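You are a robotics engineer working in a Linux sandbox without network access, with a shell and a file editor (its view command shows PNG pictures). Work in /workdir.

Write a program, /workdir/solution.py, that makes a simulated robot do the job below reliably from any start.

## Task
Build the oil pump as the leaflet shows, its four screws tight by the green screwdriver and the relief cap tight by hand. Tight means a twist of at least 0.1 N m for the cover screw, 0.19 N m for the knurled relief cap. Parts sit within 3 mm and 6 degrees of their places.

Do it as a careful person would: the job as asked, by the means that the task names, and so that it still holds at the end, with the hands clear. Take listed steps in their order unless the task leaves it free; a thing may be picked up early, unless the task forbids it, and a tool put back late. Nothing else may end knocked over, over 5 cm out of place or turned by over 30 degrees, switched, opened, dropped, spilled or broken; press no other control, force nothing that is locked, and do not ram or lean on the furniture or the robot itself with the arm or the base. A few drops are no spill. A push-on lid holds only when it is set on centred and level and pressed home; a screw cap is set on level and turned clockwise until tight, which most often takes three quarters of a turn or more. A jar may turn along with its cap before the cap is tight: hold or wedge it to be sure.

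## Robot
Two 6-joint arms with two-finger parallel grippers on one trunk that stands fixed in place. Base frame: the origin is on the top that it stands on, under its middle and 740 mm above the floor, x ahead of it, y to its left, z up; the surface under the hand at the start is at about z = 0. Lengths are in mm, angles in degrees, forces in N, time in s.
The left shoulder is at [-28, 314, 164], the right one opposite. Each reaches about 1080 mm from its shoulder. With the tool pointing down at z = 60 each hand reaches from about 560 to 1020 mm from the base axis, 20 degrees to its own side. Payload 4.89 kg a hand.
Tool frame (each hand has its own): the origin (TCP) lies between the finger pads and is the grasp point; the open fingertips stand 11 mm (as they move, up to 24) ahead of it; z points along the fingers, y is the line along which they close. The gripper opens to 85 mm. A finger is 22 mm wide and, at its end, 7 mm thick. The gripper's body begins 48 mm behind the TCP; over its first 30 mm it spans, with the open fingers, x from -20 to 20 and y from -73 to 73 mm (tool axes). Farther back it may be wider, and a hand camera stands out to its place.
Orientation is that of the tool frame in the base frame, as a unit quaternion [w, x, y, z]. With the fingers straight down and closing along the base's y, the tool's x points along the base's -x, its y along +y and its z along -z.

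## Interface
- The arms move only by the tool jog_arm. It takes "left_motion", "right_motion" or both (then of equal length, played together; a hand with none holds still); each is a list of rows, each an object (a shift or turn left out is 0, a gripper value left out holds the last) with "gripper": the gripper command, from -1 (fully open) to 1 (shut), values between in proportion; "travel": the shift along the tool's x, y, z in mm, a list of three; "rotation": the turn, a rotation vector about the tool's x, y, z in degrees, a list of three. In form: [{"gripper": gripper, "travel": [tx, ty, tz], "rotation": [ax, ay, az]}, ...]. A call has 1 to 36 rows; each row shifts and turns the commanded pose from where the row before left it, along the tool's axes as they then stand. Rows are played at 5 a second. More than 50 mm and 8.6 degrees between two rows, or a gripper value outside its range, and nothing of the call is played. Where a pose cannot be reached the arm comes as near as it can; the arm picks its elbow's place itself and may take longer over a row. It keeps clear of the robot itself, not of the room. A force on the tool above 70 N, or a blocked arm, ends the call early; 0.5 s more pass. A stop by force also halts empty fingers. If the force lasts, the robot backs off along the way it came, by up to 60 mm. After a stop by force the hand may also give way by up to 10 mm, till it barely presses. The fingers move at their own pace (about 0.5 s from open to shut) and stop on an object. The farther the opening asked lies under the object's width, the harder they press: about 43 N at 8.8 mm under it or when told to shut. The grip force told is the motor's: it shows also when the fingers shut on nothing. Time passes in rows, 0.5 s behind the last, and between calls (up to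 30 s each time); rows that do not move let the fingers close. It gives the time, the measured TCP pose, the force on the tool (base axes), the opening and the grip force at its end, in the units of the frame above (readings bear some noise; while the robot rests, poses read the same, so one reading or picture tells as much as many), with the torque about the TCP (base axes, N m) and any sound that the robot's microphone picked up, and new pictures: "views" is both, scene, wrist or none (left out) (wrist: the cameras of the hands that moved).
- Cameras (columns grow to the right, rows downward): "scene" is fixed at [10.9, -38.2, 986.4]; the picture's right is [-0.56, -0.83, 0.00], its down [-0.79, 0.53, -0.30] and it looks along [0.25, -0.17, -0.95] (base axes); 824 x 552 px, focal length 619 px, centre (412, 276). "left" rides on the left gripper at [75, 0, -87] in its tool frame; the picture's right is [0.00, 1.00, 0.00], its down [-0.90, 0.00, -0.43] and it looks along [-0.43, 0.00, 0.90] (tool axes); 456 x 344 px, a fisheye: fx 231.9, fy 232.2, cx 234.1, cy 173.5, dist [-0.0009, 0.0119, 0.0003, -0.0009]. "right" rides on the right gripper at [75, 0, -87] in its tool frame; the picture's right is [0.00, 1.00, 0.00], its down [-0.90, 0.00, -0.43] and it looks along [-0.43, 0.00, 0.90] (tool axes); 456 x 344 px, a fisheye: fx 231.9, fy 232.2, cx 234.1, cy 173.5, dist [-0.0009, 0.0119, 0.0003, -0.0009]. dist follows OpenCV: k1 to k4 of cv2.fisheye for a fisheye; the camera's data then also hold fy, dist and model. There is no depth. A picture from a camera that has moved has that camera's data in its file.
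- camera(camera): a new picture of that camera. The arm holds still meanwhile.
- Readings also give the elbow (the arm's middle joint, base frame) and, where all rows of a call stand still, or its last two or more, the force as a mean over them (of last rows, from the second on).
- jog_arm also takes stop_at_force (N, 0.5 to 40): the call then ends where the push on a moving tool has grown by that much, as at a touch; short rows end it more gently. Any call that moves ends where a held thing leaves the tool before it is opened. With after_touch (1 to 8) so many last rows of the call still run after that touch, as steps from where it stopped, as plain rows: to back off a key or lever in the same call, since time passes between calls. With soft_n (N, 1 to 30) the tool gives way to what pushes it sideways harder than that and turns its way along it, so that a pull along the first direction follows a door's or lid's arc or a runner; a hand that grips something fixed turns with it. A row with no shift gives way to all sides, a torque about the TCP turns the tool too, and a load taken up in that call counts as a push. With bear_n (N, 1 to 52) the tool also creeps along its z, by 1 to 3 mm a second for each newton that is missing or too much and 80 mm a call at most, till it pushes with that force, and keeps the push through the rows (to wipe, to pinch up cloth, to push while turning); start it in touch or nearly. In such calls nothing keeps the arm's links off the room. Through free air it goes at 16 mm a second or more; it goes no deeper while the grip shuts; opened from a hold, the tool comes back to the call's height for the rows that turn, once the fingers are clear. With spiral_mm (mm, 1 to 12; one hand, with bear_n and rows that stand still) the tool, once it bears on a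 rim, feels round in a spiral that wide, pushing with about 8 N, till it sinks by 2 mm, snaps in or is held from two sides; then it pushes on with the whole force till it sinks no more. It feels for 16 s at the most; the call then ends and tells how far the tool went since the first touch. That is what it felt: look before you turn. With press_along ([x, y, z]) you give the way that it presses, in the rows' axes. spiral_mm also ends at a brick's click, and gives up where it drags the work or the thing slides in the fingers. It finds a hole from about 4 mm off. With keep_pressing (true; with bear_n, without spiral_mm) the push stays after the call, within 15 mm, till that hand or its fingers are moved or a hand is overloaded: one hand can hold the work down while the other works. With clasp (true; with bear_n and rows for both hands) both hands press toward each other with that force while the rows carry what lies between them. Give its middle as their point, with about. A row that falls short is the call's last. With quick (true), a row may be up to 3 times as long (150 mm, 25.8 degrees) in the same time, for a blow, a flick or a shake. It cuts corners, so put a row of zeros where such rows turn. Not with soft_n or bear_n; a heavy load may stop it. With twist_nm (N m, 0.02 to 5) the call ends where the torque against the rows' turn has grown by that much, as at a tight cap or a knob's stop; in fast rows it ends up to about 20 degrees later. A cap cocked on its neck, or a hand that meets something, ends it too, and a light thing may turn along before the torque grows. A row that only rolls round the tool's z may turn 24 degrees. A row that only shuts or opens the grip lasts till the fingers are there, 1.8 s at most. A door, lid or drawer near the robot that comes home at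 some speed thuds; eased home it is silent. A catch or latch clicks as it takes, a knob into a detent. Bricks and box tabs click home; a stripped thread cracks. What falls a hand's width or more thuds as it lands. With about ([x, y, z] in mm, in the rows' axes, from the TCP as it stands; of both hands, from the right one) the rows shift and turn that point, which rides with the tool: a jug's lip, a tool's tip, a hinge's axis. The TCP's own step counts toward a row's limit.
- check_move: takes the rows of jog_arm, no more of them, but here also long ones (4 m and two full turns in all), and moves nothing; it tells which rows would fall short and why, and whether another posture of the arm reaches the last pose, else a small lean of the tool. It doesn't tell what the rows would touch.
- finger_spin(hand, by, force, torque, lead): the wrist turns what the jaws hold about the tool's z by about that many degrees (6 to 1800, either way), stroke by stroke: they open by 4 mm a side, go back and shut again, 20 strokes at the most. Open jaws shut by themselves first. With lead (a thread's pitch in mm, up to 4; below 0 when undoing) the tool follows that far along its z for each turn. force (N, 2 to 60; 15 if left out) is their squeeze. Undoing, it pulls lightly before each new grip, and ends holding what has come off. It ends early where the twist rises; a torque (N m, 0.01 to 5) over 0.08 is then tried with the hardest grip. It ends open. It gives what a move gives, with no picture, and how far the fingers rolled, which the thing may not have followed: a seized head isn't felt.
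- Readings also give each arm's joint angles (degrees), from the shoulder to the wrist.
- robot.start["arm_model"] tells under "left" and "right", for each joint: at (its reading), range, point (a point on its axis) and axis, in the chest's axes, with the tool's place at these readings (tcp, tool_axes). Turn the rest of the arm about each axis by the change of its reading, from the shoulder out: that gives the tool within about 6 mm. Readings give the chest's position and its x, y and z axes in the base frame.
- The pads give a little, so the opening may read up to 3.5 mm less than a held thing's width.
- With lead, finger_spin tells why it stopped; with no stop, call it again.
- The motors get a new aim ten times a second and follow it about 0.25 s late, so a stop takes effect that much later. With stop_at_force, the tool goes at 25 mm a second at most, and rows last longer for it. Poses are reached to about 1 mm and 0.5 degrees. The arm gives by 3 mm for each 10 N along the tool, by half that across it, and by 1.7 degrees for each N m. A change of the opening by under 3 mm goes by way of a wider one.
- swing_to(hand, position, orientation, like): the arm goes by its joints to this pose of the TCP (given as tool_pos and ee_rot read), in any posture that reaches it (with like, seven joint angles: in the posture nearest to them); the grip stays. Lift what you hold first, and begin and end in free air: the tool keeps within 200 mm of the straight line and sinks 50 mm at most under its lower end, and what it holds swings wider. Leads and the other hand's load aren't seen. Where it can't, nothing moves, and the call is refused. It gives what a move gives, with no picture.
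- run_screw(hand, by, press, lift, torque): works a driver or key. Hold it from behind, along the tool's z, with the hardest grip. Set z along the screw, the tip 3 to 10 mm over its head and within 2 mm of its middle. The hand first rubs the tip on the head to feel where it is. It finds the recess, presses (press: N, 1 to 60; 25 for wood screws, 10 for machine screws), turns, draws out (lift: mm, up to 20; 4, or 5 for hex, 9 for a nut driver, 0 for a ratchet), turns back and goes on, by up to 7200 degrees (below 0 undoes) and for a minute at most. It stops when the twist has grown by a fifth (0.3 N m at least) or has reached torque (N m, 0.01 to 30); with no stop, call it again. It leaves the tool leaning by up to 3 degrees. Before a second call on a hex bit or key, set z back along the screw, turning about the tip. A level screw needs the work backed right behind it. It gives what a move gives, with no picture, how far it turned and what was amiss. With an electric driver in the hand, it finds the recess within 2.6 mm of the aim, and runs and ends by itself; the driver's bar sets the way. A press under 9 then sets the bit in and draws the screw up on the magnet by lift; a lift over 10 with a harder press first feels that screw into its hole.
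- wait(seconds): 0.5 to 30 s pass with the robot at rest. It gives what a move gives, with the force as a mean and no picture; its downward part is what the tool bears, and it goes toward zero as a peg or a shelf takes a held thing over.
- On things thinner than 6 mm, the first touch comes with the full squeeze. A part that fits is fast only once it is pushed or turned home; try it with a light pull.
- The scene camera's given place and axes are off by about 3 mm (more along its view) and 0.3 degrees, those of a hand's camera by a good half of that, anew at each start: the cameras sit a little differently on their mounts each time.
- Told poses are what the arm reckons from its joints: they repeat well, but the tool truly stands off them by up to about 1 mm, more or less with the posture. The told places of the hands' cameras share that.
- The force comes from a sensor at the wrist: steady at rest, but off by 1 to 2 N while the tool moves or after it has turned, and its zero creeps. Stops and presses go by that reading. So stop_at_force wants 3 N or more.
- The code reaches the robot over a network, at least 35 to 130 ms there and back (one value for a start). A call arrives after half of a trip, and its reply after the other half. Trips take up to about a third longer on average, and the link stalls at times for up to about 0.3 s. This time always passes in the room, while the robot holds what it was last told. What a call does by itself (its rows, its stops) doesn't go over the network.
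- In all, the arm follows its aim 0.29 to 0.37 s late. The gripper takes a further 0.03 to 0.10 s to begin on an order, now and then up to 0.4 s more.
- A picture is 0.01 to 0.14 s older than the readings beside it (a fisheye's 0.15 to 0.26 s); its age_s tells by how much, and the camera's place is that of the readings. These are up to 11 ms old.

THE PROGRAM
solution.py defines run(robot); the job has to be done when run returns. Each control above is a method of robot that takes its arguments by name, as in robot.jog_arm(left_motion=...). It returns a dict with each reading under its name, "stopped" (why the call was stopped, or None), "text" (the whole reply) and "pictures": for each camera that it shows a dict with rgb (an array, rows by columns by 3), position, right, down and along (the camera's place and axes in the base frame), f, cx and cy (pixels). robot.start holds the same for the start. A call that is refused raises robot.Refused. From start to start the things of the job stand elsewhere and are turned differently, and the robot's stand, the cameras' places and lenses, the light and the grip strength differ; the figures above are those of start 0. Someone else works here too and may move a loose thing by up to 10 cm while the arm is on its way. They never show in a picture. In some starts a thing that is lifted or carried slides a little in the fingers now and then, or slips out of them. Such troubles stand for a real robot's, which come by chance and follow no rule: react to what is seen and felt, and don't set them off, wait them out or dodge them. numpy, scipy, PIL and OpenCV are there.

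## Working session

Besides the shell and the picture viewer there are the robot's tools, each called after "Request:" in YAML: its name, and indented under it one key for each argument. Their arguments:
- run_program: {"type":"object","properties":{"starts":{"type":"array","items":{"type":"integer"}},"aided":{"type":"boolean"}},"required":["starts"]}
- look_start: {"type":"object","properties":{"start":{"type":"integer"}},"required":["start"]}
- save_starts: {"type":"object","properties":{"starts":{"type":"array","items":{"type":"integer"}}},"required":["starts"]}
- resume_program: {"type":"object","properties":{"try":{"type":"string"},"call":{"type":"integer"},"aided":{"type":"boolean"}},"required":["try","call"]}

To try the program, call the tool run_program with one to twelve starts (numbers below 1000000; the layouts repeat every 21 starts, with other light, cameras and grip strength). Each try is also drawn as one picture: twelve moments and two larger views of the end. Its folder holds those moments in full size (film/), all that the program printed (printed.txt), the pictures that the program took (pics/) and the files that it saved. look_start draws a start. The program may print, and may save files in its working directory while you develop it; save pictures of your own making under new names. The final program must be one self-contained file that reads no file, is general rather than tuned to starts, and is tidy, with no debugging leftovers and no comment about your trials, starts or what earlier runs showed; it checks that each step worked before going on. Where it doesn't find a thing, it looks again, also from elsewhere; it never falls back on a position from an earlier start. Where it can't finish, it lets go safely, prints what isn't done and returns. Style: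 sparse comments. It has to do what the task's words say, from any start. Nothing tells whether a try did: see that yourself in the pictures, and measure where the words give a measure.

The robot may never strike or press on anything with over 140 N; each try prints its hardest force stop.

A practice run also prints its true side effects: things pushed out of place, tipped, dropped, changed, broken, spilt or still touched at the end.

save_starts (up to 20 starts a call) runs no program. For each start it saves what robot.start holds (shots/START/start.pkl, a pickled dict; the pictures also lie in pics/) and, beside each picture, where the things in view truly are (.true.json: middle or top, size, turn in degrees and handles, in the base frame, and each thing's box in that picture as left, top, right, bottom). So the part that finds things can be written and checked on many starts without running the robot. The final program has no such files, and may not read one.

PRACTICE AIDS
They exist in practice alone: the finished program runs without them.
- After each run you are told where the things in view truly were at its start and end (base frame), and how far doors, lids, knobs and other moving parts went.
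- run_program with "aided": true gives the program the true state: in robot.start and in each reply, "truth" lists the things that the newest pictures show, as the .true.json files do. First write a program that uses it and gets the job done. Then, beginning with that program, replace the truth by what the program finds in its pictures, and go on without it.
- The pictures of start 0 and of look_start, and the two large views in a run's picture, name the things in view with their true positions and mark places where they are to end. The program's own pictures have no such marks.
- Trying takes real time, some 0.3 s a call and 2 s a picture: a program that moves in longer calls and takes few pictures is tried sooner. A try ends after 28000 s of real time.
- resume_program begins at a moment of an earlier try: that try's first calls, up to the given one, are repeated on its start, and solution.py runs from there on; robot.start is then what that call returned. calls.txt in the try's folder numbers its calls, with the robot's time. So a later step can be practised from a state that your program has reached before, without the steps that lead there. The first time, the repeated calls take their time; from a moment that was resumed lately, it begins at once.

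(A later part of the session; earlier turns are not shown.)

```bash
cd /workdir; cat src/55_look.py src/60_handle.py src/65_fit.py
```

```text
# ---------------------------------------------------------------- looking

SIGHT = carry(turn(Y, 7), GAZE)
LOOK_TURNS = np.array([turn(Z, yaw) @ DOWN @ turn(Y, pitch) @ turn(X, lean) for yaw in range(0, 360, 30)
                       for pitch, lean in ((0, 0), (-15, 0), (15, 0), (-30, 0), (0, -25), (0, 25), (15, -40), (15, 40))])


def snap(rig, hand):
    rig.read(rig.robot.wait(seconds=0.5))
    return View(rig, rig.robot.camera(camera=hand)["pictures"][hand], hand)


def sees(view, point, reach):
    around = view.project(point + 14 * np.vstack([np.eye(3), -np.eye(3)]))
    to = view.eye - point
    return norm(to) < reach and angle(to, Z) < 52 and view.sample(view.free.astype(np.float32), around).min() > 0.9


def novelty(directions, known):
    """By how many degrees each direction differs from the nearest known one."""
    return angle(directions[:, None], np.array([-Z, *known])).min(1)


def look(rig, point, distance, known=(), hands=HANDS):
    """A picture of point from a side that is not yet known, or None."""
    tools = LOOK_TURNS.copy()
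    backs = -tools[:, :3, :3] @ SIGHT
    tools[:, :3, 3] = point + distance * backs - tools[:, :3, :3] @ CAMERA
    sight = point + np.linspace(0.2, 0.85, 9)[:, None] * distance * backs[:, None]
    fresh = novelty(backs, known)
    usable = (fresh > 17) & (rig.room_distance(sight).min(1) > 8) & (height(tools, gripper_balls(85)) > CRUISE)
    options = []
    for rank, hand in enumerate(hands):
        q = joints(hand, tools)
        good = usable & (spare_room(rig, hand, [(tools, rig.hand_balls(hand), ())]) > 8)
        for i in np.flatnonzero(good):
            capsules = links(hand, q[i])[1] + links(OTHER[hand], rig.q(OTHER[hand]))[1][:2]
            if capsule_distance(sight[i][None], capsules).min() > 15:
                travel = norm((q[i] - rig.q(hand)) * [1, 1, 1, 0.5, 0.5, 0.3])
                slant = abs(angle(backs[i], Z) - 28)
                options.append((min(fresh[i], 45) - 0.08 * travel - 0.6 * slant - 22 * rank, hand, tools[i]))
    for _, hand, T in sorted(options, key=lambda option: -option[0])[:3]:
        try:
            if rig.load[hand] is None and rig.opening[hand] < 85:
                rig.go(hand, T)
                if rig.clearance(hand, rig.q(hand), gripper_balls(85))[0] > 5:
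                    rig.set_opening(hand, 85)
            else:
                rig.go(hand, T)
            return snap(rig, hand)
        except Setback:
            continue
    return None


def look_round(rig, point, distance, count, views=(), hands=HANDS):
    """Adds to views until count of them show point from different sides."""
    views, known = list(views), []
    for view in views:
        if sees(view, point, 1.45 * distance) and novelty((view.eye - point)[None], known)[0] > 22:
            known.append(view.eye - point)
    while len(known) < count:
        view = look(rig, point, distance, known, hands) or look(rig, point, 1.35 * distance, known, hands)
        if view is None:
            break
        views.append(view)
        known.append(view.eye - point)
    return views


def survey_views(rig):
    views = []
    for i, y in enumerate(np.linspace(-345, 290, 7)):
        for x in np.linspace(-190, 190, 4)[::1 - i % 2 * 2]:
            point = carry(rig.station, [x, y, 20])
            if min(norm((point - SHOULDER * m)[:2]) for m in MIRROR.values()) > 95 and norm(point[:2]) > 75:
                views = look_round(rig, point, 255, 3, views)
    return views


# ---------------------------------------------------------------- keeping track of the parts

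MAT_CORNERS = np.array([(-290.0, -385), (290, 420)])


def missing(rig, kind):
    return sum(t.kind == kind for t in rig.things) < COUNTS[kind]


def survey(rig):
    """Looks over the whole mat and finds the loose parts afresh."""
    views = survey_views(rig)
    leaflet = next(t for t in rig.things if t.kind == "leaflet")
    leaflet.T = place_leaflet(rig, views)
    for view in views:
        view.backdrop = None
    stale = loose(rig)
    rig.things = [t for t in rig.things if t not in stale]
    discover(rig, views, *(MAT_CORNERS + rig.station[:2, 3]))


def search(rig, point, reach):
    """Finds afresh whatever lies within reach of point."""
    low, high = MAT_CORNERS + rig.station[:2, 3]
    centre, views = np.r_[point[:2], 20], []
    offsets = [(0, 0, 0)] if reach < 70 else [(x, y, 0) for x, y in ((1, 1), (1, -1), (-1, -1), (-1, 1))]
    for spot in centre + 0.5 * reach * np.array(offsets):
        spot[:2] = np.clip(spot[:2], low + 40, high - 40)
        views = look_round(rig, spot, 180 + 0.5 * reach, 3, views)
    stale = [t for t in loose(rig) if np.abs(t.middle - centre)[:2].max() < reach]
    rig.things = [t for t in rig.things if t not in stale]
    discover(rig, views, np.maximum(centre[:2] - reach - 5, low), np.minimum(centre[:2] + reach + 5, high))


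def recover(rig, part, point, reaches=(45, 130)):
    """Looks in widening circles for a part that is not where it should be."""
    rig.things = [t for t in rig.things if t is not part]
    for reach in reaches:
        search(rig, point, reach)
        if not missing(rig, part.kind):
            return
    survey(rig)


def known(rig, kind):
    """The loose parts of a kind; if none is known, they are looked for."""
    if not any(t.kind == kind for t in loose(rig)):
        survey(rig)
    parts = [t for t in loose(rig) if t.kind == kind]
    if not parts:
        raise Setback(f"no {kind} is to be seen")
    return parts


def still_there(rig, view, part):
    """Whether the view shows the part where it was; if so, its place is bettered."""
    others = [t for t in loose(rig) if t is not part]
    seen = match(rig, [view], part.kind, part.middle, 2.5, pose(R=part.T[:3, :3])[None], [lowest(part)], others)
    if seen.quality < 0.3 * part.quality - 0.1:
        return False
    yaw = 0.01 if upright(part) and part.kind not in PLATES else 1
    fit_edges(part, [view], [0.7, 0.7, 0.01, 0.01, 0.01, yaw], others + fixed(rig))
    return True


# ---------------------------------------------------------------- taking and putting

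def withdraw(rig, hand, back=35):
    """Takes an empty hand out along its fingers, and a full one straight up."""
    balls, T = rig.hand_balls(hand), rig.aim[hand]
    if height(T, balls) < 100:
        out = T if rig.load[hand] else T @ shift(z=-back)
        rig.line(hand, out, 12)
        rig.glide(hand, raised(out, balls), 15)


def sink(rig, hand, T, step, force=6):
    """A guarded move to T that makes up for how far the tool stands beside its aim."""
    off = (rig.aim[hand] - rig.tool(hand))[:3, 3] * [1, 1, 0]
    return rig.line(hand, pose(off) @ T, step, stop_at_force=force)["stopped"]


def holding(rig, hand):
    return rig.gap(hand) > 3.0


def carried(rig, hand):
    """The hand's load, at the place where it is now."""
    part, held = rig.load[hand]
    part.T = rig.tool(hand) @ held
    return part


def grasp(rig, hand, part, grip, width):
    """Shuts the fingers on the part, which they bring into their middle plane."""
    rig.set_opening(hand, 0)
    if not width - 4.5 < rig.gap(hand) < width + 3:
        raise Setback(f"the fingers did not shut on the {part.kind}")
    off = inv(rig.tool(hand)) @ part.T @ grip
    rig.load[hand] = part, shift(off[0, 3], 0, off[2, 3]) @ turn(Y, rotvec(off)[1]) @ inv(grip)


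def take(rig, move):
    hand, part = move.hand, move.part
    pick = part.T @ move.hold @ move.grip
    rig.flops.append((hand, pick))
    rig.set_opening(hand, min(rig.opening[hand], move.opening))
    rig.go(hand, raised(pick @ shift(z=-35), gripper_balls(move.opening)), [pick @ shift(z=-35), pick], [part])
    rig.set_opening(hand, move.opening)
    if not still_there(rig, snap(rig, hand), part) and rig.now["time"] > part.found + 30:
        rig.flops.pop()
        recover(rig, part, part.middle)
        raise Setback(f"the {part.kind} is not where it was")
    part.T = part.T @ move.hold
    pick = part.T @ move.grip
    try:
        if sink(rig, hand, pick @ shift(z=-35), 10, 8) or sink(rig, hand, pick, 4, 8):
            raise Setback(f"the fingers met something beside the {part.kind}")
        grasp(rig, hand, part, move.grip, move.width)
    except Setback:
        rig.set_opening(hand, move.opening)
        withdraw(rig, hand)
        recover(rig, part, part.middle)
        raise
    withdraw(rig, hand)
    rig.flops.pop()


def release(rig, hand, width):
    rig.line(hand, rig.tool(hand), 2)
    carried(rig, hand)
    rig.load[hand] = None
    rig.set_opening(hand, width + 7)
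    withdraw(rig, hand)


def fingers(rig, hand):
    tip, y = fingertip(rig.gap(hand)), rig.gap(hand) / 2
    return Thing("fingers", rig.tool(hand), [slab(11, 4, tip - 40, tip, 0, side * (y + 4), 0) for side in (-1, 1)]
                 + [slab(20, 70, -90, tip - 40 - 22), *(slab(14, 14, -60, tip - 38, 0, s * (y + 17)) for s in (-1, 1))])


def unmasked(view):
    view = copy.copy(view)
    view.free = np.ones(view.shape, bool)
    return view


def hover(rig, hand, goal):
    """Carries the load to above goal; gives a picture from there."""
    T = goal @ inv(rig.load[hand][1])
    rig.go(hand, raised(T, rig.hand_balls(hand), 100), [T], [t for t in rig.things if t.built or t.kind == "base"])
    view = snap(rig, hand)
    if not holding(rig, hand):
        raise Setback("the load has slipped out")
    part = carried(rig, hand)
    if part.kind != "driver":
        fit_edges(part, [unmasked(view)], [0.7, 0.2, 0.3, 0.1, 0.2, 0.1], [fingers(rig, hand)], rig.tool(hand))
        rig.load[hand] = part, inv(rig.tool(hand)) @ part.T
    return view


def set_down(rig, hand, goal):
    hover(rig, hand, goal)
    part, held = rig.load[hand]
    T = goal @ inv(held)
    if not sink(rig, hand, shift(z=12) @ T, 5):
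        sink(rig, hand, shift(z=-4) @ T, 1.0, 4)
    if not holding(rig, hand):
        raise Setback("the load has slipped out")
    release(rig, hand, rig.gap(hand))
    recover(rig, part, part.middle, (max(45, 0.6 * part.radius), 130))


def free_spots(rig, part):
    """Places on the mat with room round them, apart from each other, the nearest and roomiest first."""
    spots = carry(rig.station, lattice((-190, -300), (150, 260), 20, 12).reshape(-1, 3))
    room = np.min([t.distance(spots) for t in rig.things if t is not part], 0) - part.high[:2].max()
    feet = np.min([norm((spots - SHOULDER * m)[:, :2]) for m in MIRROR.values()], 0)
    cost = norm(spots - part.middle) / 250 + 25 / np.clip(room, 1, 80) + 100 * ((room < 25) | (feet < 150))
    chosen = []
    for i in np.argsort(cost):
        if cost[i] < 50 and all(norm(spots[i] - spots[j]) > 50 for j in chosen):
            chosen.append(i)
    return [(cost[i], pose(spots[i] * [1, 1, 0])) for i in chosen]


def resting(part, spot, attitude):
    """The part's pose with its middle over spot, lying on the mat in that attitude."""
    model = Thing(part.kind, pose(R=attitude[:3, :3]))
    return spot @ shift(*-model.middle[:2], -lowest(model)) @ model.T


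def plan_standing(rig, part, goals):
    """A move that stands the part on a free spot from which it can be taken to goals."""
    spots, was = [], part.T
    for cost, T in free_spots(rig, part)[:14]:
        part.T = T
        onward = len(spots) < 5 and plan_move(rig, part, goals, 5.1)
        if onward:
            spots.append((cost + onward.cost, T))
    part.T = was
    return plan_move(rig, part, spots) if spots else None


def plan_laying(rig, part):
    """A move that gets the part out into the open, standing or lying."""
    groups = attitudes(part.kind)
    poses = [(0, pose())] + [(2, T) for T in groups[min(len(groups) - 1, 1 + 2 * (part.kind in GEARS))][::2]]
    spots = [spot for spot in free_spots(rig, part) if norm((spot[1][:3, 3] - part.middle)[:2]) > 60]
    return plan_move(rig, part, [(cost + toll, resting(part, spot, T)) for cost, spot in spots[:3] for toll, T in poses])


def plan_clearing(rig, part):
    """A move that takes a neighbour out of the way."""
    near = [t for t in loose(rig) if t is not part and t.kind in HOLDS and t.distance(part.middle) < 80]
    for other in sorted(near, key=lambda t: t.distance(part.middle))[:3]:
        move = plan_laying(rig, other)
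        if move:
            return move
    return None


def put_aside(rig, hand):
    """Sets the load down on the mat in the attitude in which it is held, or upright."""
    part, held = carried(rig, hand), rig.load[hand][1]
    width = rig.gap(hand)
    for attitude in (pose(), part.T):
        turns = np.array([turn(Z, a) @ resting(part, pose(), attitude) for a in range(0, 360, 15)])
        targets = np.vstack([T @ turns for _, T in free_spots(rig, part)[:12]])
        good = np.flatnonzero(access(rig, hand, targets @ inv(held), width, width + 7, part) > 0.3)
        if len(good):
            return set_down(rig, hand, targets[good[0]])
    raise Setback(f"no room to put the {part.kind} down")


def tidy_up(rig):
    """After a setback: sets down any part in the hands, and looks for whatever has fallen."""
    fallen = []
    for hand in HANDS:
        if rig.load[hand] and not holding(rig, hand):
            fallen.append(carried(rig, hand))
            rig.load[hand] = None
            rig.things = [t for t in rig.things if t not in fallen]
        withdraw(rig, hand)
        if rig.load[hand] and rig.load[hand][0].kind != "driver":
            put_aside(rig, hand)
    for part in fallen:
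        recover(rig, part, part.middle, (130,))


# ---------------------------------------------------------------- fitting parts

# Where a part belongs; the height of its foot when it may first touch; at which heights it may be let go.
Seat = collections.namedtuple("Seat", "kind x y z entry releases")
PUMP = ([Seat("dowel", 0, y, 16.5, 28, [16.5]) for y in (45, -45)]
        + [Seat("housing", 0, 0, 28, 57.5, [28]), Seat("drive", 0, 16, 17.5, 35, [17.5]),
           Seat("idler", 0, -16, 17.5, 35, [17.5]), Seat("cover", 0, 0, 46, 84.5, [46]),
           Seat("bush", 0, 16, 47, 84.5, [47]), Seat("bush", 0, -16, 47, 68.5, [47])]
        + [Seat("screw", x, y, 27.3, 58, [28, 33]) for x, y in SCREW_SEATS])
VALVE = [Seat("piston", 0, -92, 22, 52, [43, 47.5]), Seat("spring", 0, -92, 44, 52, [44, 47.5]),
         Seat("cap", 0, -92, 44.5, 55, [44.5])]


def sight_station(rig, view):
    """The station's pose as this view shows it."""
    built = [t for t in rig.things if t.built]
    mark = Thing("base", rig.station)
    fit_edges(mark, [view], [1, 1, 0.01, 0.01, 0.01, 0.01], built)
    return mark.T


def about(point, degrees):
    return pose(point) @ turn(Z, degrees) @ pose(-point)


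def bear(rig, hand, force, twist=0.0, rows=5, **options):
    """Presses down, turning the load to and fro about its axis by twist."""
    T = rig.aim[hand]
    swings = np.sin(np.linspace(0, 2 * np.pi, 21)[1:]) * twist
    poses = [about(carried(rig, hand).middle, a) @ T for a in swings] if twist else [T] * rows
    return rig.play(hand, poses, bear_n=force, press_along=(-T[2, :3]).tolist(), **options)


def push_home(rig, hand, seat, goal):
    """Lowers the load into its seat, feeling for the way in wherever it catches."""
    T, level = goal @ inv(rig.load[hand][1]), goal[2, 3] - rig.station[2, 3]
    above, beyond = seat.entry - level, 2.0 * (level < seat.z + 1.5)

    def short():
        return rig.tool(hand)[2, 3] - T[2, 3]

    caught = sink(rig, hand, shift(z=above + 9) @ T, 5) or sink(rig, hand, shift(z=above + 3) @ T, 1.5)
    remedies, meshings = [], [12, -24] * (seat.kind == "idler")
    for _ in range(16):
        if not caught:
            sink(rig, hand, shift(z=-beyond) @ T, 1.2)
        before = short()
        # A part that has slid in the fingers bottoms a little early.
        if before < np.clip(above - 3, 1.5, 6) or not holding(rig, hand):
            return holding(rig, hand)
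        if meshings and before > above - 4:
            rig.glide(hand, shift(z=above + 4) @ T, 3)
            T = about(goal[:3, 3], meshings.pop(0)) @ T
            rig.glide(hand, shift(z=above + 4) @ T, 3)
            caught = False
            continue
        twists = [{"twist": 18}] * (seat.kind == "idler") + [{"twist": 1.5}] * (seat.kind in PLATES)
        remedies = remedies or [{}, *twists, {"spiral_mm": 3}, {"spiral_mm": 6}, None]
        remedy = remedies.pop(0)
        if remedy is None:
            break
        bear(rig, hand, 11, **remedy)
        caught = short() > before - 3
        if not caught:
            remedies = []
            if "spiral_mm" in remedy:
                T = pose([*rig.tool(hand)[:2, 3], T[2, 3]], rig.tool(hand)[:3, :3])
    return False


def reach_over(rig, part, opening, level, hands=HANDS, leans=(0,)):
    """Brings an empty hand over the part; gives it and its pose with the lowest edge of the fingers at level."""
    yaws = (90, 270) if part.kind in PLATES else range(0, 360, 15)
    balls = gripper_balls(opening)
    for lean, hand in itertools.product(leans, hands):
        tips = turn(Y, lean) @ DOWN @ shift(x=11 * np.sign(lean) * (abs(lean) > 5), z=-fingertip(opening))
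        tools = np.array([pose([*part.T[:2, 3], level]) @ turn(Z, yaw) @ tips for yaw in yaws])
        spare = spare_room(rig, hand, [(T, balls, [part]) for T in (tools, shift(z=40) @ tools)])
        cost = norm((joints(hand, tools) - rig.q(hand)) * [1, 1, 1, 0.5, 0.5, 0.3]) - 5 * np.minimum(spare, 8)
        T = tools[np.where(spare > 0.5, cost, np.inf).argmin()]
        if spare.max() > 0.5 and rig.way_for(hand, [T], [part]):
            rig.go(hand, raised(T, balls, max(level, part.T[2, 3] + part.length) + 16), [T], [part])
            rig.set_opening(hand, opening)
            return hand, T
    raise Setback(f"the hand cannot get over the {part.kind}")


def stands_proud(rig, part, hands=HANDS):
    """Feels by how much the top of a built part stands above where it should, after pressing it home."""
    opening = max(2 * part.solids[-1, 3] - 9, 0)
    hand, T = reach_over(rig, part, opening, part.T[2, 3] + part.length, hands, (0, 8, -8, 16, -16, 26, -26))
    sink(rig, hand, shift(z=-5) @ T, 1.5, 4)
    if rig.tool(hand)[2, 3] > T[2, 3] + 1.2:
        bear(rig, hand, 18, rows=8)
    proud = rig.tool(hand)[2, 3] - T[2, 3]
    withdraw(rig, hand, 15)
    return proud


def install(rig, seat):
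    """Finds a part for the seat and builds it in, or brings it a step nearer to that."""
    goals = [(1.5 * i, rig.station @ shift(seat.x, seat.y, z)) for i, z in enumerate(seat.releases)]
    parts = known(rig, seat.kind)
    move = cheapest(plan_move(rig, part, goals, 10) for part in parts)
    if move is None or move.cost > 6:
        detour = cheapest(plan_standing(rig, part, goals) for part in parts)
        if not (move or detour):
            detour = cheapest(plan_laying(rig, p) for p in parts) or cheapest(plan_clearing(rig, p) for p in parts)
            if not detour:
                survey(rig)
                raise Setback(f"the {seat.kind} cannot be reached")
        if move is None or detour and detour.cost < move.cost + 1:
            take(rig, detour)
            set_down(rig, detour.hand, detour.goal)
            return False
    hand, part = move.hand, move.part
    take(rig, move)
    view = hover(rig, hand, move.goal)
    if not push_home(rig, hand, seat, sight_station(rig, view) @ inv(rig.station) @ move.goal):
        raise Setback(f"the {seat.kind} does not go in")
    release(rig, hand, move.width)
    part.T, part.built = rig.station @ shift(seat.x, seat.y, seat.z), True
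    # The piston is out of the fingers' reach; the spring's height vouches for it.
    proud = 0 if seat.kind == "piston" else stands_proud(rig, part, (hand, OTHER[hand]))
    if abs(proud) > 2.8:
        part.T, part.built, part.found = shift(z=proud) @ part.T, False, np.inf
        if proud < 0:
            recover(rig, part, part.middle, (130,))
        raise Setback(f"the {seat.kind} is not in its seat")
    return True


def tighten_cap(rig):
    cap = next(t for t in rig.things if t.kind == "cap" and t.built)
    hand, T = reach_over(rig, cap, 42, cap.T[2, 3] + 21, leans=(0, 1, -1, 2, -2, 3, -3))
    if sink(rig, hand, T, 3):
        raise Setback("the fingers do not get round the cap")
    for _ in range(5):
        reply = rig.work(hand, rig.robot.finger_spin(hand=hand, by=720, force=25, torque=0.35, lead=1.5))
        if reply["stopped"]:
            break
    withdraw(rig, hand)
    cap.T = rig.station @ shift(VALVE[-1].x, VALVE[-1].y, VALVE[-1].z - 4.2)
    return "twist" in (reply["stopped"] or "") and stands_proud(rig, cap) < 1.5
```

```bash
cd /workdir; cat src/70_driver.py src/75_run.py dev/log.py dev/dry.py dev/lg.py dev/t_plan.py
```

```text
# ---------------------------------------------------------------- the screwdriver

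def side_grip(from_tip, width, depth):
    return pose((depth - fingertip(width), 0, from_tip), np.column_stack([Z, -Y, X]))


# The right hand lifts the driver by its handle; the left holds it by the collar while the right changes its grip.
HANDLE_GRIP = side_grip(170, 33, 10)
COLLAR_GRIP = turn(Z, 90) @ side_grip(114, 25, 8) @ turn(Z, 180)
REAR_GRIP = shift(z=148 + fingertip(33)) @ DOWN @ turn(Z, 180)
GAUGE_POSE = COLLAR_GRIP @ shift(x=35, z=-55)
BACK_OFF = shift(z=-85)
MEETINGS = [shift(x, y, z) @ turn(Z, 186) for z in (190, 230) for x in (280, 250, 220, 310) for y in (-300, -260)]
HEAD_LOOSE, HEAD_TIGHT = 67.5, 61.7


def held_from_behind(rig):
    return rig.load["right"] and abs(rig.load["right"][1][2, 2]) > 0.7


def fetch_driver(rig):
    driver = max(known(rig, "driver"), key=lambda t: t.quality)
    rolls = np.array([turn(Z, a) for a in (0, 8, -8, 16, -16)])
    picks = driver.T @ rolls @ HANDLE_GRIP
    for opening in (50, 43):
        spare = access(rig, "right", picks, 33, opening, driver, rise=CRUISE + 6)
        if spare.max() > 0.8:
            cost = np.where(spare > 0.8, 3 / (1 + np.abs(spare)) + mistrust(rig, "right", picks) + 0.2 * np.arange(5), 99)
            try:
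                return take(rig, Move(0, driver, "right", 33, opening, HANDLE_GRIP, rolls[cost.argmin()], None))
            finally:
                if rig.load["right"] and rig.driver_home is None:
                    rig.driver_home = driver.T
    detour = plan_clearing(rig, driver)
    if detour:
        take(rig, detour)
        set_down(rig, detour.hand, detour.goal)
    raise Setback("the driver cannot be reached")


def go_to_meeting(rig):
    """Holds the driver upright, with the right hand, where both hands can get at it."""
    meetings, balls = np.array(MEETINGS), gripper_balls(60)
    poses = {"right": [HANDLE_GRIP, HANDLE_GRIP @ BACK_OFF, REAR_GRIP, REAR_GRIP @ BACK_OFF],
             "left": [COLLAR_GRIP, COLLAR_GRIP @ BACK_OFF, GAUGE_POSE]}
    spare = np.minimum(*(spare_room(rig, h, [(meetings @ G, balls, ()) for G in poses[h]]) for h in HANDS))
    rig.meeting = meetings[np.minimum(spare, 15).argmax()]
    rig.go("right", rig.meeting @ inv(rig.load["right"][1]))


def sight_driver(rig, hand):
    """Corrects the driver's pose in the other hand by a picture from this one."""
    holder = OTHER[hand]
    view, driver = unmasked(snap(rig, hand)), carried(rig, holder)
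    if not holding(rig, holder):
        raise Setback("the driver has slipped out")
    others = [fingers(rig, side) for side in HANDS]
    pivot = rig.tool(holder) @ shift(z=fingertip(rig.gap(holder)) - 12)
    steps = list(itertools.product(range(-8, 9, 2), range(-12, 13, 2), np.arange(-9, 9.1, 1)))
    moves = np.array([pivot @ shift(x, 0, z) @ turn(Y, a) @ inv(pivot) for x, z, a in steps])
    driver.T = moves[np.argmax(support(driver, view, moves, others) - 0.003 * norm(np.array(steps)))] @ driver.T
    fit_edges(driver, [view], [2, 0.01, 2, 0.01, 2, 0.01], others, pivot)
    rig.load[holder] = driver, inv(rig.tool(holder)) @ driver.T


def face_driver(rig, hand, grip, opening):
    """Brings an empty hand to where it can go in for that grip, while the other one holds still."""
    T = carried(rig, OTHER[hand]).T @ grip @ BACK_OFF
    rig.set_opening(hand, opening)
    if norm((T - rig.tool(hand))[:3, 3]) < 70 and norm(rotvec(inv(T) @ rig.tool(hand))) < 15:
        rig.glide(hand, T)
    elif not rig.travel(hand, joints(hand, T)[0], 400):
        raise Setback("no free way to the driver")
    if grip is not REAR_GRIP:
        sight_driver(rig, hand)


def hand_over(rig, hand, grip, width):
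    """The hand takes the driver from the other one."""
    giver = OTHER[hand]
    face_driver(rig, hand, grip, width + 27)
    driver = rig.load[giver][0]
    try:
        rig.glide(hand, driver.T @ grip @ shift(z=-65), 10)
        if sink(rig, hand, driver.T @ grip, 4):
            raise Setback("the fingers met the driver")
        grasp(rig, hand, driver, grip, width)
    except Setback:
        giver = hand
        raise
    finally:
        rig.load[giver] = None
        rig.set_opening(giver, 60)
        rig.line(giver, rig.aim[giver] @ BACK_OFF, 15)
    rig.glide(hand, rig.meeting @ inv(rig.load[hand][1]), 10)


def gauge_tip(rig):
    """Measures how the driver sits in the right hand, turning it before the left camera; tells if it sits true."""
    face_driver(rig, "left", COLLAR_GRIP, 85)
    driver, held = rig.load["right"]
    rig.glide("left", driver.T @ GAUGE_POSE)
    facing, shots = rig.aim["right"], []
    start = facing @ turn(Z, -rig.q("right")[5])
    for roll in (-135, -45, 45, 135):
        rig.glide("right", start @ turn(Z, roll))
        shots.append((unmasked(snap(rig, "left")), rig.tool("right")))
    rig.glide("right", facing)
    shaft = Thing("driver", pose(), SHAPES["driver"][:3])
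    for width in (5, 4, 3, 2, 2, 2):
        fits = []
        for view, tool in shots:
            shaft.T = tool @ held
            fit_edges(shaft, [view], [3, 3, 3, 2, 2, 0.01], frame=shaft.T, widths=(width, width, 2, 1.5, 1.2, 1))
            off = inv(held) @ inv(tool) @ shaft.T
            fits.append([*off[:3, 3], *rotvec(off)])
        held = held @ nudge(np.mean(fits, 0) * [1.5, 1.5, 1, 1.5, 1.5, 0])
    rig.load["right"] = driver, held
    tip = (REAR_GRIP @ held)[:3, 3]
    return norm(tip[:2]) < 3.5 and abs(tip[2]) < 6


def wield_driver(rig):
    """Gets the driver into the right hand, held true from behind, and learns where its tip is."""
    if not any(rig.load.values()):
        fetch_driver(rig)
    if rig.load["right"]:
        go_to_meeting(rig)
    true = held_from_behind(rig) and gauge_tip(rig)
    for _ in range(2):
        if not true:
            if rig.load["right"]:
                hand_over(rig, "left", COLLAR_GRIP, 25)
            hand_over(rig, "right", REAR_GRIP, 33)
            true = gauge_tip(rig)
    rig.park("left")


def return_driver(rig):
    if held_from_behind(rig):
        go_to_meeting(rig)
        hand_over(rig, "left", COLLAR_GRIP, 25)
    if rig.load["left"]:
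        hand_over(rig, "right", HANDLE_GRIP, 33)
        sight_driver(rig, "left")
        rig.park("left")
    if not rig.load["right"]:
        fetch_driver(rig)
    set_down(rig, "right", rig.driver_home)
    driver, home = known(rig, "driver")[0], Thing("driver", rig.driver_home)
    return norm(driver.middle - home.middle) < 30 and angle(driver.axis, home.axis) < 18


def screwing_pose(rig, tip):
    """The most upright tool pose that puts the driver's tip there and leaves the arm room to turn and sway."""
    def leaning(lean):
        return np.array([turn(Z, a) @ turn(Y, lean) @ turn(Z, -a) for a in range(0, 360, 30 if lean else 360)])

    rolls = np.array([turn(Z, a) @ DOWN @ pose(-rig.load["right"][1][:3, 3]) for a in range(0, 360, 20)])
    options = []
    for lean in (0, 1.5, 2.5, 3.5, 4.5):
        for L in leaning(lean):
            q = joints("right", pose(tip) @ L @ leaning(1.5)[::2, None] @ rolls)
            spare = np.sort(rig.clearance("right", q, gripper_balls(33), other=None).reshape(-1, len(rolls)))[:, 2].min()
            options.append((min(spare, 3) - lean + 0.01 * spare, L))
        if max(worth for worth, _ in options) >= 3 - lean:
            break
    tools = pose(tip) @ max(options, key=lambda option: option[0])[1] @ rolls
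    return tools[np.nan_to_num(np.abs(joints("right", tools)[:, 5] + 10), nan=999).argmin()]


def tighten_screw(rig, x, y, attempt):
    def tip():
        return carry(inv(station), carried(rig, "right").T[:3, 3]) - [x, y, 0]

    wield_driver(rig)
    head = np.array([x, y, HEAD_LOOSE])
    T = screwing_pose(rig, carry(rig.station, head))
    station = sight_station(rig, hover(rig, "right", T @ rig.load["right"][1]))
    aside = carry(turn(Z, 120 * attempt), 1.0 * X) * (attempt > 1)
    T = pose(carry(station, head) - carry(rig.station, head) + aside) @ T
    if not sink(rig, "right", shift(z=12) @ T, 4):
        sink(rig, "right", shift(z=-10) @ T, 1.2, 4)
    stopped = "the bit has missed the head"
    if HEAD_TIGHT - 2.5 < tip()[2] < HEAD_LOOSE + 6:
        rig.line("right", shift(z=tip()[2] - HEAD_LOOSE + 6) @ T, 3)
        for _ in range(6):
            stopped = rig.work("right", rig.robot.run_screw(hand="right", by=3600, press=10, lift=4, torque=0.25))["stopped"]
            if stopped or norm(tip()[:2]) > 7:
                break
    home = abs(tip()[2] - HEAD_TIGHT) < 2.2 and norm(tip()[:2]) < 8
    withdraw(rig, "right")
    if not (home and "twist" in (stopped or "")):
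        raise Setback("the screw is not known to be tight: " + (stopped or "the driver has shifted"))
    return True


# ---------------------------------------------------------------- the job

def find_station(rig):
    pictures = rig.robot.start["pictures"]
    views = [View(rig, pictures[name], name if name in HANDS else None) for name in pictures]
    rig.station, plain = guess_station(views)
    for hand in HANDS * 2:
        if plain < 1500:
            rig.glide(hand, shift(z=60) @ rig.aim[hand] @ turn(Z, -40))
            views.append(snap(rig, hand))
            rig.station, plain = guess_station(views)
    rig.things[2:] = [Thing(kind, rig.station) for kind in ("base", "gear rack", "pin rack", "neighbour")]
    rig.things += [Thing("leaflet", rig.station @ shift(*at) @ LEAN) for at in ((185, -25), (227.5, 525))]
    rough = rig.station
    calibrate(rig, [view for hand in HANDS for view in look_round(rig, carry(rough, [0, 0, 28]), 200, 4, hands=[hand])])
    for thing in rig.things[2:]:
        thing.T = rig.station @ inv(rough) @ thing.T
    survey(rig)
    return True


def steps():
    """The job as (name, action) pairs; an action takes the rig and the attempt's number, and tells if it is done."""
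    def fitting(seats):
        return [(f"fit the {s.kind} at ({s.x}, {s.y})", lambda rig, _, s=s: install(rig, s)) for s in seats]

    screws = [(f"tighten the screw at {xy}", lambda rig, n, xy=xy: tighten_screw(rig, *xy, n)) for xy in SCREW_SEATS]
    return ([("find the pump base and the parts", lambda rig, _: find_station(rig))] + fitting(PUMP) + screws
            + [("put the screwdriver back", lambda rig, _: return_driver(rig))] + fitting(VALVE)
            + [("tighten the cap", lambda rig, _: tighten_cap(rig))])


def persist(rig, action, tries=10):
    """Repeats an action until it is done, tidying up after each setback."""
    upset = False
    for attempt in range(tries):
        try:
            if upset:
                tidy_up(rig)
                upset = False
            if action(rig, attempt):
                return True
        except (Setback, rig.robot.Refused) as trouble:
            print("setback:", trouble)
            upset = True
    return False


def stand_down(rig, _):
    tidy_up(rig)
    if any(rig.load.values()):
        return_driver(rig)
    for hand in HANDS:
        rig.park(hand)
    return True


def run(robot):
    rig, todo = Rig(robot), steps()
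    while todo and persist(rig, todo[0][1]):
        todo.pop(0)
    persist(rig, stand_down, 3)
    print("not done: " + "; ".join(name for name, _ in todo) if todo else "the pump is built")


import re,pickle,time,sys,traceback,zlib
np.set_printoptions(precision=1,suppress=True,linewidth=220)
NAMES={'dowel pin':'dowel','gear housing':'housing','long-shafted drive gear':'drive','black idler gear':'idler','pump cover':'cover','bronze bush':'bush','relief piston':'piston','relief spring':'spring','cover screw':'screw','knurled relief cap':'cap','green cross screwdriver':'driver'}
LOG=[];T00=time.time();RIG=[]
def state(rig):
    return dict(now={k:v for k,v in rig.now.items() if k not in('pictures','truth')},station=rig.station,mount=dict(rig.mount),opening=dict(rig.opening),aim=dict(rig.aim),
      things=[(t.kind,t.T.copy(),t.built,getattr(t,'quality',0)) for t in rig.things],home=rig.driver_home,call=NC[0],
      load={h:l and (rig.things.index(l[0]) if l[0] in rig.things else -1,l[1].copy()) for h,l in rig.load.items()})
def snap(rig,hand):
    rig.read(rig.robot.wait(seconds=0.5)); o=rig.robot.camera(camera=hand); p=o['pictures'][hand]; rig.truth=o.get('truth')
    tag=sys._getframe(1).f_code.co_name
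    if tag=='look': tag='/'.join(f.name for f in traceback.extract_stack()[-6:-3] if not f.name.startswith(('<','w')))
    with open('log.pkl','ab') as f: pickle.dump(dict(pic=p,hand=hand,truth=rig.truth,tag=tag,**state(rig)),f)
    LOG.append(tag)
    return View(rig,p,hand)
def true_of(rig,kind,near):
    c=[t for t in (getattr(rig,'truth',None) or []) if NAMES.get(t['name'])==kind]
    if not c: return 'unseen'
    t=min(c,key=lambda t:norm(t['centre']-near)); return 'true-belief %s tilt %s'%(t['centre']-near,t['tilt'])
def note(rig,*a):
    with open('trace.txt','a') as f: print('[%d p%d c%d]'%(rig.now['time'],len(LOG),NC[0]),*a,file=f)
_print=print
def print(*a,**k):
    if RIG and not k: note(RIG[0],'!!',*a); a=('[%d]'%RIG[0].now['time'],)+tuple(str(x)[:110] for x in a)
    _print(*a,**k)
NC=[0]
def traced(name,after=None,before=None):
    f=globals()[name]
    def w(*a,**k):
        if before: before(*a,**k)
        r=f(*a,**k)
        if after: after(r,*a,**k)
        return r
    globals()[name]=w
def count_calls(robot):
    for n in('jog_arm','camera','wait','run_screw','finger_spin','swing_to','check_move'):
        def mk(f):
            def g(*a,**k): NC[0]+=1; return f(*a,**k)
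            return g
        setattr(robot,n,mk(getattr(robot,n)))
_init=Rig.__init__
def _i(self,robot):
    if hasattr(robot,'jog_arm'): count_calls(robot)
    _init(self,robot); RIG[:]=[self]
Rig.__init__=_i
def extra(rig):
    out=[l for l in rig.now['text'].split('\n') if not l.startswith(('left','right','chest','time','stops so','head pan'))]
    return '; '.join(re.sub(r'stopped in row (\d+) \(\w+ hand\)',r'row \1',l).split('; the commanded')[0].replace('the force on the tool changed by as much as was asked','touch') for l in out)
def rel(rig,p): return carry(inv(rig.station),p)
def load_at(rig,h): return rel(rig,(rig.tool(h)@rig.load[h][1])[:3,3]) if rig.load[h] else 'tool %s'%rel(rig,rig.tool(h)[:3,3])
def held6(rig,h,g):
    o=g@rig.load[h][1]; return o[:3,3],rotvec(o)
def held_off(rig,h):
    if not rig.load[h]: return ''
    return min((held6(rig,h,g) for g in(HANDLE_GRIP,COLLAR_GRIP,REAR_GRIP)),key=lambda o:norm(o[0]))
traced('take',before=lambda rig,m:note(rig,'TAKE',m.part.kind,rel(rig,m.part.middle),'tilt %d'%angle(m.part.axis,Z),m.hand,'cost %.1f w%d/%d pitch %d'%(m.cost,m.width,m.opening,angle(m.grip[:3,2],-Z)),'to',m.goal is not None and rel(rig,m.goal[:3,3]),m.goal is not None and int(angle(m.goal[:3,2],Z))))
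traced('still_there',lambda r,rig,v,p:note(rig,'  there',r,true_of(rig,p.kind,p.middle)))
traced('grasp',lambda r,rig,h,p,g,w:note(rig,'  gap',rig.gap(h),'off',(rig.load[h][1]@g)[:3,3]))
traced('hover',lambda r,rig,h,g:note(rig,'  hover',rig.load[h][0].kind,'gap',rig.gap(h),true_of(rig,rig.load[h][0].kind,rig.load[h][0].middle)))
traced('sight_station',lambda r,rig,v:note(rig,'  station',(inv(rig.station)@r)[:3,3]))
traced('sink',lambda r,rig,h,T,*a,**k:(r or rig.load[h] and a[0]<1.3) and note(rig,'  sink',load_at(rig,h),extra(rig)))
traced('bear',lambda r,rig,h,*a,**k:note(rig,'  bear',a,k,load_at(rig,h),extra(rig)))
traced('stands_proud',lambda r,rig,p,*a:note(rig,'  proud',p.kind,'%.1f'%r))
traced('install',lambda r,rig,s:r and note(rig,'DONE',s.kind))
traced('search',lambda r,rig,p,reach:note(rig,'searched',rel(rig,p),reach,[(t.kind,rel(rig,t.middle).round().tolist(),int(angle(t.axis,Z)),round(float(t.quality),2)) for t in loose(rig) if t.found==rig.now['time']]))
traced('survey',lambda r,rig:note(rig,'survey',rig.station[:3,3],'extra',dict(collections.Counter(t.kind for t in rig.things if t.kind in COUNTS)-collections.Counter(COUNTS)),'missing',dict(collections.Counter(COUNTS)-collections.Counter(t.kind for t in rig.things)),'real %d'%(time.time()-T00)))
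traced('sight_driver',lambda r,rig,h:note(rig,'  sighted by',h,held_off(rig,OTHER[h]),true_of(rig,'driver',rig.load[OTHER[h]][0].middle)))
traced('hand_over',lambda r,rig,h,*a:note(rig,'HANDED to',h,held_off(rig,h),rig.gap(h)))
traced('gauge_tip',lambda r,rig:note(rig,'GAUGED',held_off(rig,'right')))
traced('screwing_pose',lambda r,rig,tip:note(rig,'SCREW',rel(rig,tip),'lean %.1f'%angle(r[:3,2],-Z),joints('right',r)[0]))
traced('return_driver',lambda r,rig:note(rig,'RETURNED',r))
traced('tighten_cap',lambda r,rig:note(rig,'CAP',r))
_work=Rig.work
def _w(self,h,reply):
    _work(self,h,reply); note(self,'  work',load_at(self,h),'lean %.1f q6 %d gap %.1f'%(angle(self.tool(h)[:3,2],-Z),self.q(h)[5],self.gap(h)),extra(self)); return reply
Rig.work=_w
_follow=Rig.follow
def _f(self,h,path):
    ok=_follow(self,h,path)
    if not ok: note(self,'BALKED',h,extra(self),self.q(h),np.round(path[-1]),self.q(OTHER[h]))
    return ok
Rig.follow=_f
_run=run
def run(robot):
    try: _run(robot)
    except Exception: _print(traceback.format_exc()[-900:])
    note(RIG[0],'END real %d'%(time.time()-T00))
"""kinematic dry run: no vision, no contact"""
import sys,os;sys.path.insert(0,'/workdir/dev')
from t_plan import *
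import t_plan
class Dry:
    class Refused(Exception): pass
    def __init__(s,start):
        s.start=start;s.now={k:v for k,v in start.items() if k not in('pictures','truth')};s.now['stopped']=None;s.now['text']='';s.width={h:0 for h in HANDS}
        r=Rig(s);s.T={h:r.tool(h) for h in HANDS};s.calls=0
    def reply(s,dt=0.5):
        s.now=dict(s.now);s.now['time']+=dt;s.calls+=1;return s.now
    def jog_arm(s,left_motion=None,right_motion=None,**k):
        h,rows=('left',left_motion) if left_motion else('right',right_motion)
        s.now=dict(s.now);s.now['stopped']=None
        for row in rows:
            T=s.T[h]@pose(row['travel'])@turn(row['rotation']);q=joints(h,T)[0]
            if not np.isfinite(q).all(): print('UNREACHABLE',h,T[:3,3],s.now[h+'_joint angles']);break
            s.T[h]=T;s.now[h+'_joint angles']=list(np.insert(q,2,0))
        x,y,z,w=Rotation.from_matrix(s.T[h][:3,:3]).as_quat();s.now[h+'_ee_rot']=[w,x,y,z];s.now[h+'_tool_pos']=list(s.T[h][:3,3])
        s.now[h+'_finger_gap']=max((1-rows[-1]['gripper'])*42.5,s.width[h] if rows[-1]['gripper']>.99 else 0)
        return s.reply(.5+.2*len(rows))
    def run_screw(s,**k): return dict(s.reply(),stopped='the twist has grown',text='turned: 1900')
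    def finger_spin(s,**k): return dict(s.reply(),stopped='the twist has grown',text='fingers rolled: 1000')
G=g
def dry(n,edit=None,which=lambda name:True):
    r0=scene(n);rob=Dry(r0.robot.start);r=Rig(rob);r.station=r0.station;r.things=r0.things
    for t in r.things: t.quality=.7;t.found=0
    if edit: edit(r)
    og=G['grasp']
    def gr(rig,h,p,grip,w): rob.width[h]=w;og(rig,h,p,grip,w)
    ot=G['take'];out=[]
    def tk(rig,m):
        if m.cost>3 : out.append('%s(%d) %s c%.1f w%d p%d->%d'%(m.part.kind,angle(m.part.axis,Z),m.hand[0],m.cost,m.width,angle(m.grip[:3,2],-Z),angle(m.goal[:3,2],Z)))
        ot(rig,m)
    osp=G['stands_proud'];osc=G['screwing_pose']
    def sp(rig,part,*a):
        v=osp(rig,part,*a)
        if v==0: out.append('nofeel '+part.kind)
        return 0
    def sc(rig,tip):
        T=osc(rig,tip)
        if angle(T[:3,2],-Z)>.5: out.append('lean %.1f'%angle(T[:3,2],-Z))
        return T
    def rec(rig,part,*a): pass
    patch=dict(grasp=gr,take=tk,stands_proud=sp,screwing_pose=sc,snap=lambda rig,h:None,still_there=lambda *a:True,fit_edges=lambda *a,**k:None,unmasked=lambda v:v,support=lambda t,v,m,o:np.zeros(len(m)),recover=rec,survey=lambda rig:None)
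    old={k:G[k] for k in patch};G.update(patch);t0=time.time()
    try:
        for name,act in steps()[1:]:
            if not which(name): continue
            if name.startswith('fit') and not any(t.kind==name.split()[2] for t in loose(r)):
                s=act.__defaults__[0];t=Thing(s.kind,r.station@shift(s.x,s.y,s.z));t.built=True;r.things.append(t);continue
            if not persist(r,act,4): out.append('FAILED '+name)
        persist(r,stand_down,2)
    finally: G.update(old)
    print(n,'cpu %d sim %d calls %d'%(time.time()-t0,r.now['time'],rob.calls),out,flush=True)
    return r
if __name__=='__main__':
    for n in map(int,sys.argv[1:]): dry(n)
import sys,time,pickle,glob;sys.path.insert(0,'/workdir/dev')
from data import *
g=load('/workdir/dev/exp.py');globals().update(g);np.set_printoptions(precision=1,suppress=True,linewidth=200)
cv2.setNumThreads(1)
def log(run):
    out=[]
    with open(f'/workdir/runs/{run}/log.pkl','rb') as f:
        while True:
            try: out.append(pickle.load(f))
            except EOFError: return out
def rig_of(l):
    r=Rig(Still(l['now']));r.station=l['station'];r.mount=l['mount'];r.things=[];r.opening=l['opening'];r.aim=l['aim']
    for k,T,b,q in l['things']:
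        t=Thing(k,T);t.built=b;t.quality=q;t.found=0;r.things.append(t)
    r.load={h:x and (r.things[x[0]],x[1]) for h,x in l['load'].items()}
    return r
def view_of(l,r=None):
    r=r or rig_of(l);v=View(r,l['pic'],l['hand']);v.raw=l['pic']['rgb'];v.truth=l['truth'];v.tag=l['tag'];return v
def true_near(l,kind,p):
    c=[t for t in truth_things(l['truth'] or []) if t.kind==kind]
    return min(c,key=lambda t:norm(t.middle-p)) if c else None
import sys;sys.path.insert(0,'/workdir/dev')
from vt import *
A={**{n:(300,-187) for n in (0,1,3,6,7,9,10,11,13,15,19)},**{n:(300,-487) for n in(2,4,5,17)},8:(300,-587),**ST}
SEQ=[('dowel',(0,45,16.5),16.5),('dowel',(0,-45,16.5),16.5),('housing',(0,0,28),30),('drive',(0,16,17.5),17.5),('idler',(0,-16,17.5),17.5),('cover',(0,0,46),47.5),('bush',(0,16,47),47),('bush',(0,-16,47),47)]+[('screw',(*xy,27.3),28) for xy in SCREW_SEATS]+[('piston',(0,-92,22),46),('spring',(0,-92,44),44),('cap',(0,-92,44.5),44.5)]
def scene(n):
    f=Fake(n);r=Rig(f);r.station=shift(*A[n])
    r.things+=[Thing(k,r.station) for k in('base','gear rack','pin rack','neighbour')]
    L=LEAF.get(n,(321,-20));r.things+=[Thing('leaflet',r.station@shift(L[0]-96.5,L[1])@LEAN),Thing('leaflet',r.station@shift(227.5,525)@LEAN)]
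    if n in SETS: r.things+=[Thing(k,shift(*(A[n]-cal[n][0][:2,3]))@T) for k,T in pickle.load(open(f'/workdir/v/found{n}.pkl','rb'))]
    else:
        r.things+=truth_things(f.start['truth'])
        if not any(t.kind=='driver' for t in r.things): r.things.append(Thing('driver',r.station@shift(140,-340,3)@turn(Z,90)@turn(Y,86.5)))
    return r
if __name__=='__main__':
  for n in map(int,sys.argv[1:]):
    r=scene(n);out=[];t0=time.time()
    for kind,xyz,rel in SEQ:
        c=[t for t in loose(r) if t.kind==kind]
        if not c: continue
        ms=[(plan_move(r,t,[r.station@shift(*xyz[:2],rel)]),t) for t in c]
        m,t=min(ms,key=lambda m:m[0].cost if m[0] else 999)
        if m is None or m.cost>2.6 : out.append('%s%s %s'%(kind,'' if upright(t) else '(%d)'%angle(t.axis,Z),'NONE' if m is None else '%s c%.1f w%d/%d p%d'%(m.hand[0],m.cost,m.width,m.opening,angle(m.place[1][:3,2],-Z))))
        t.T=r.station@shift(*xyz);t.built=True
    print(n,round(time.time()-t0),out,flush=True)
```

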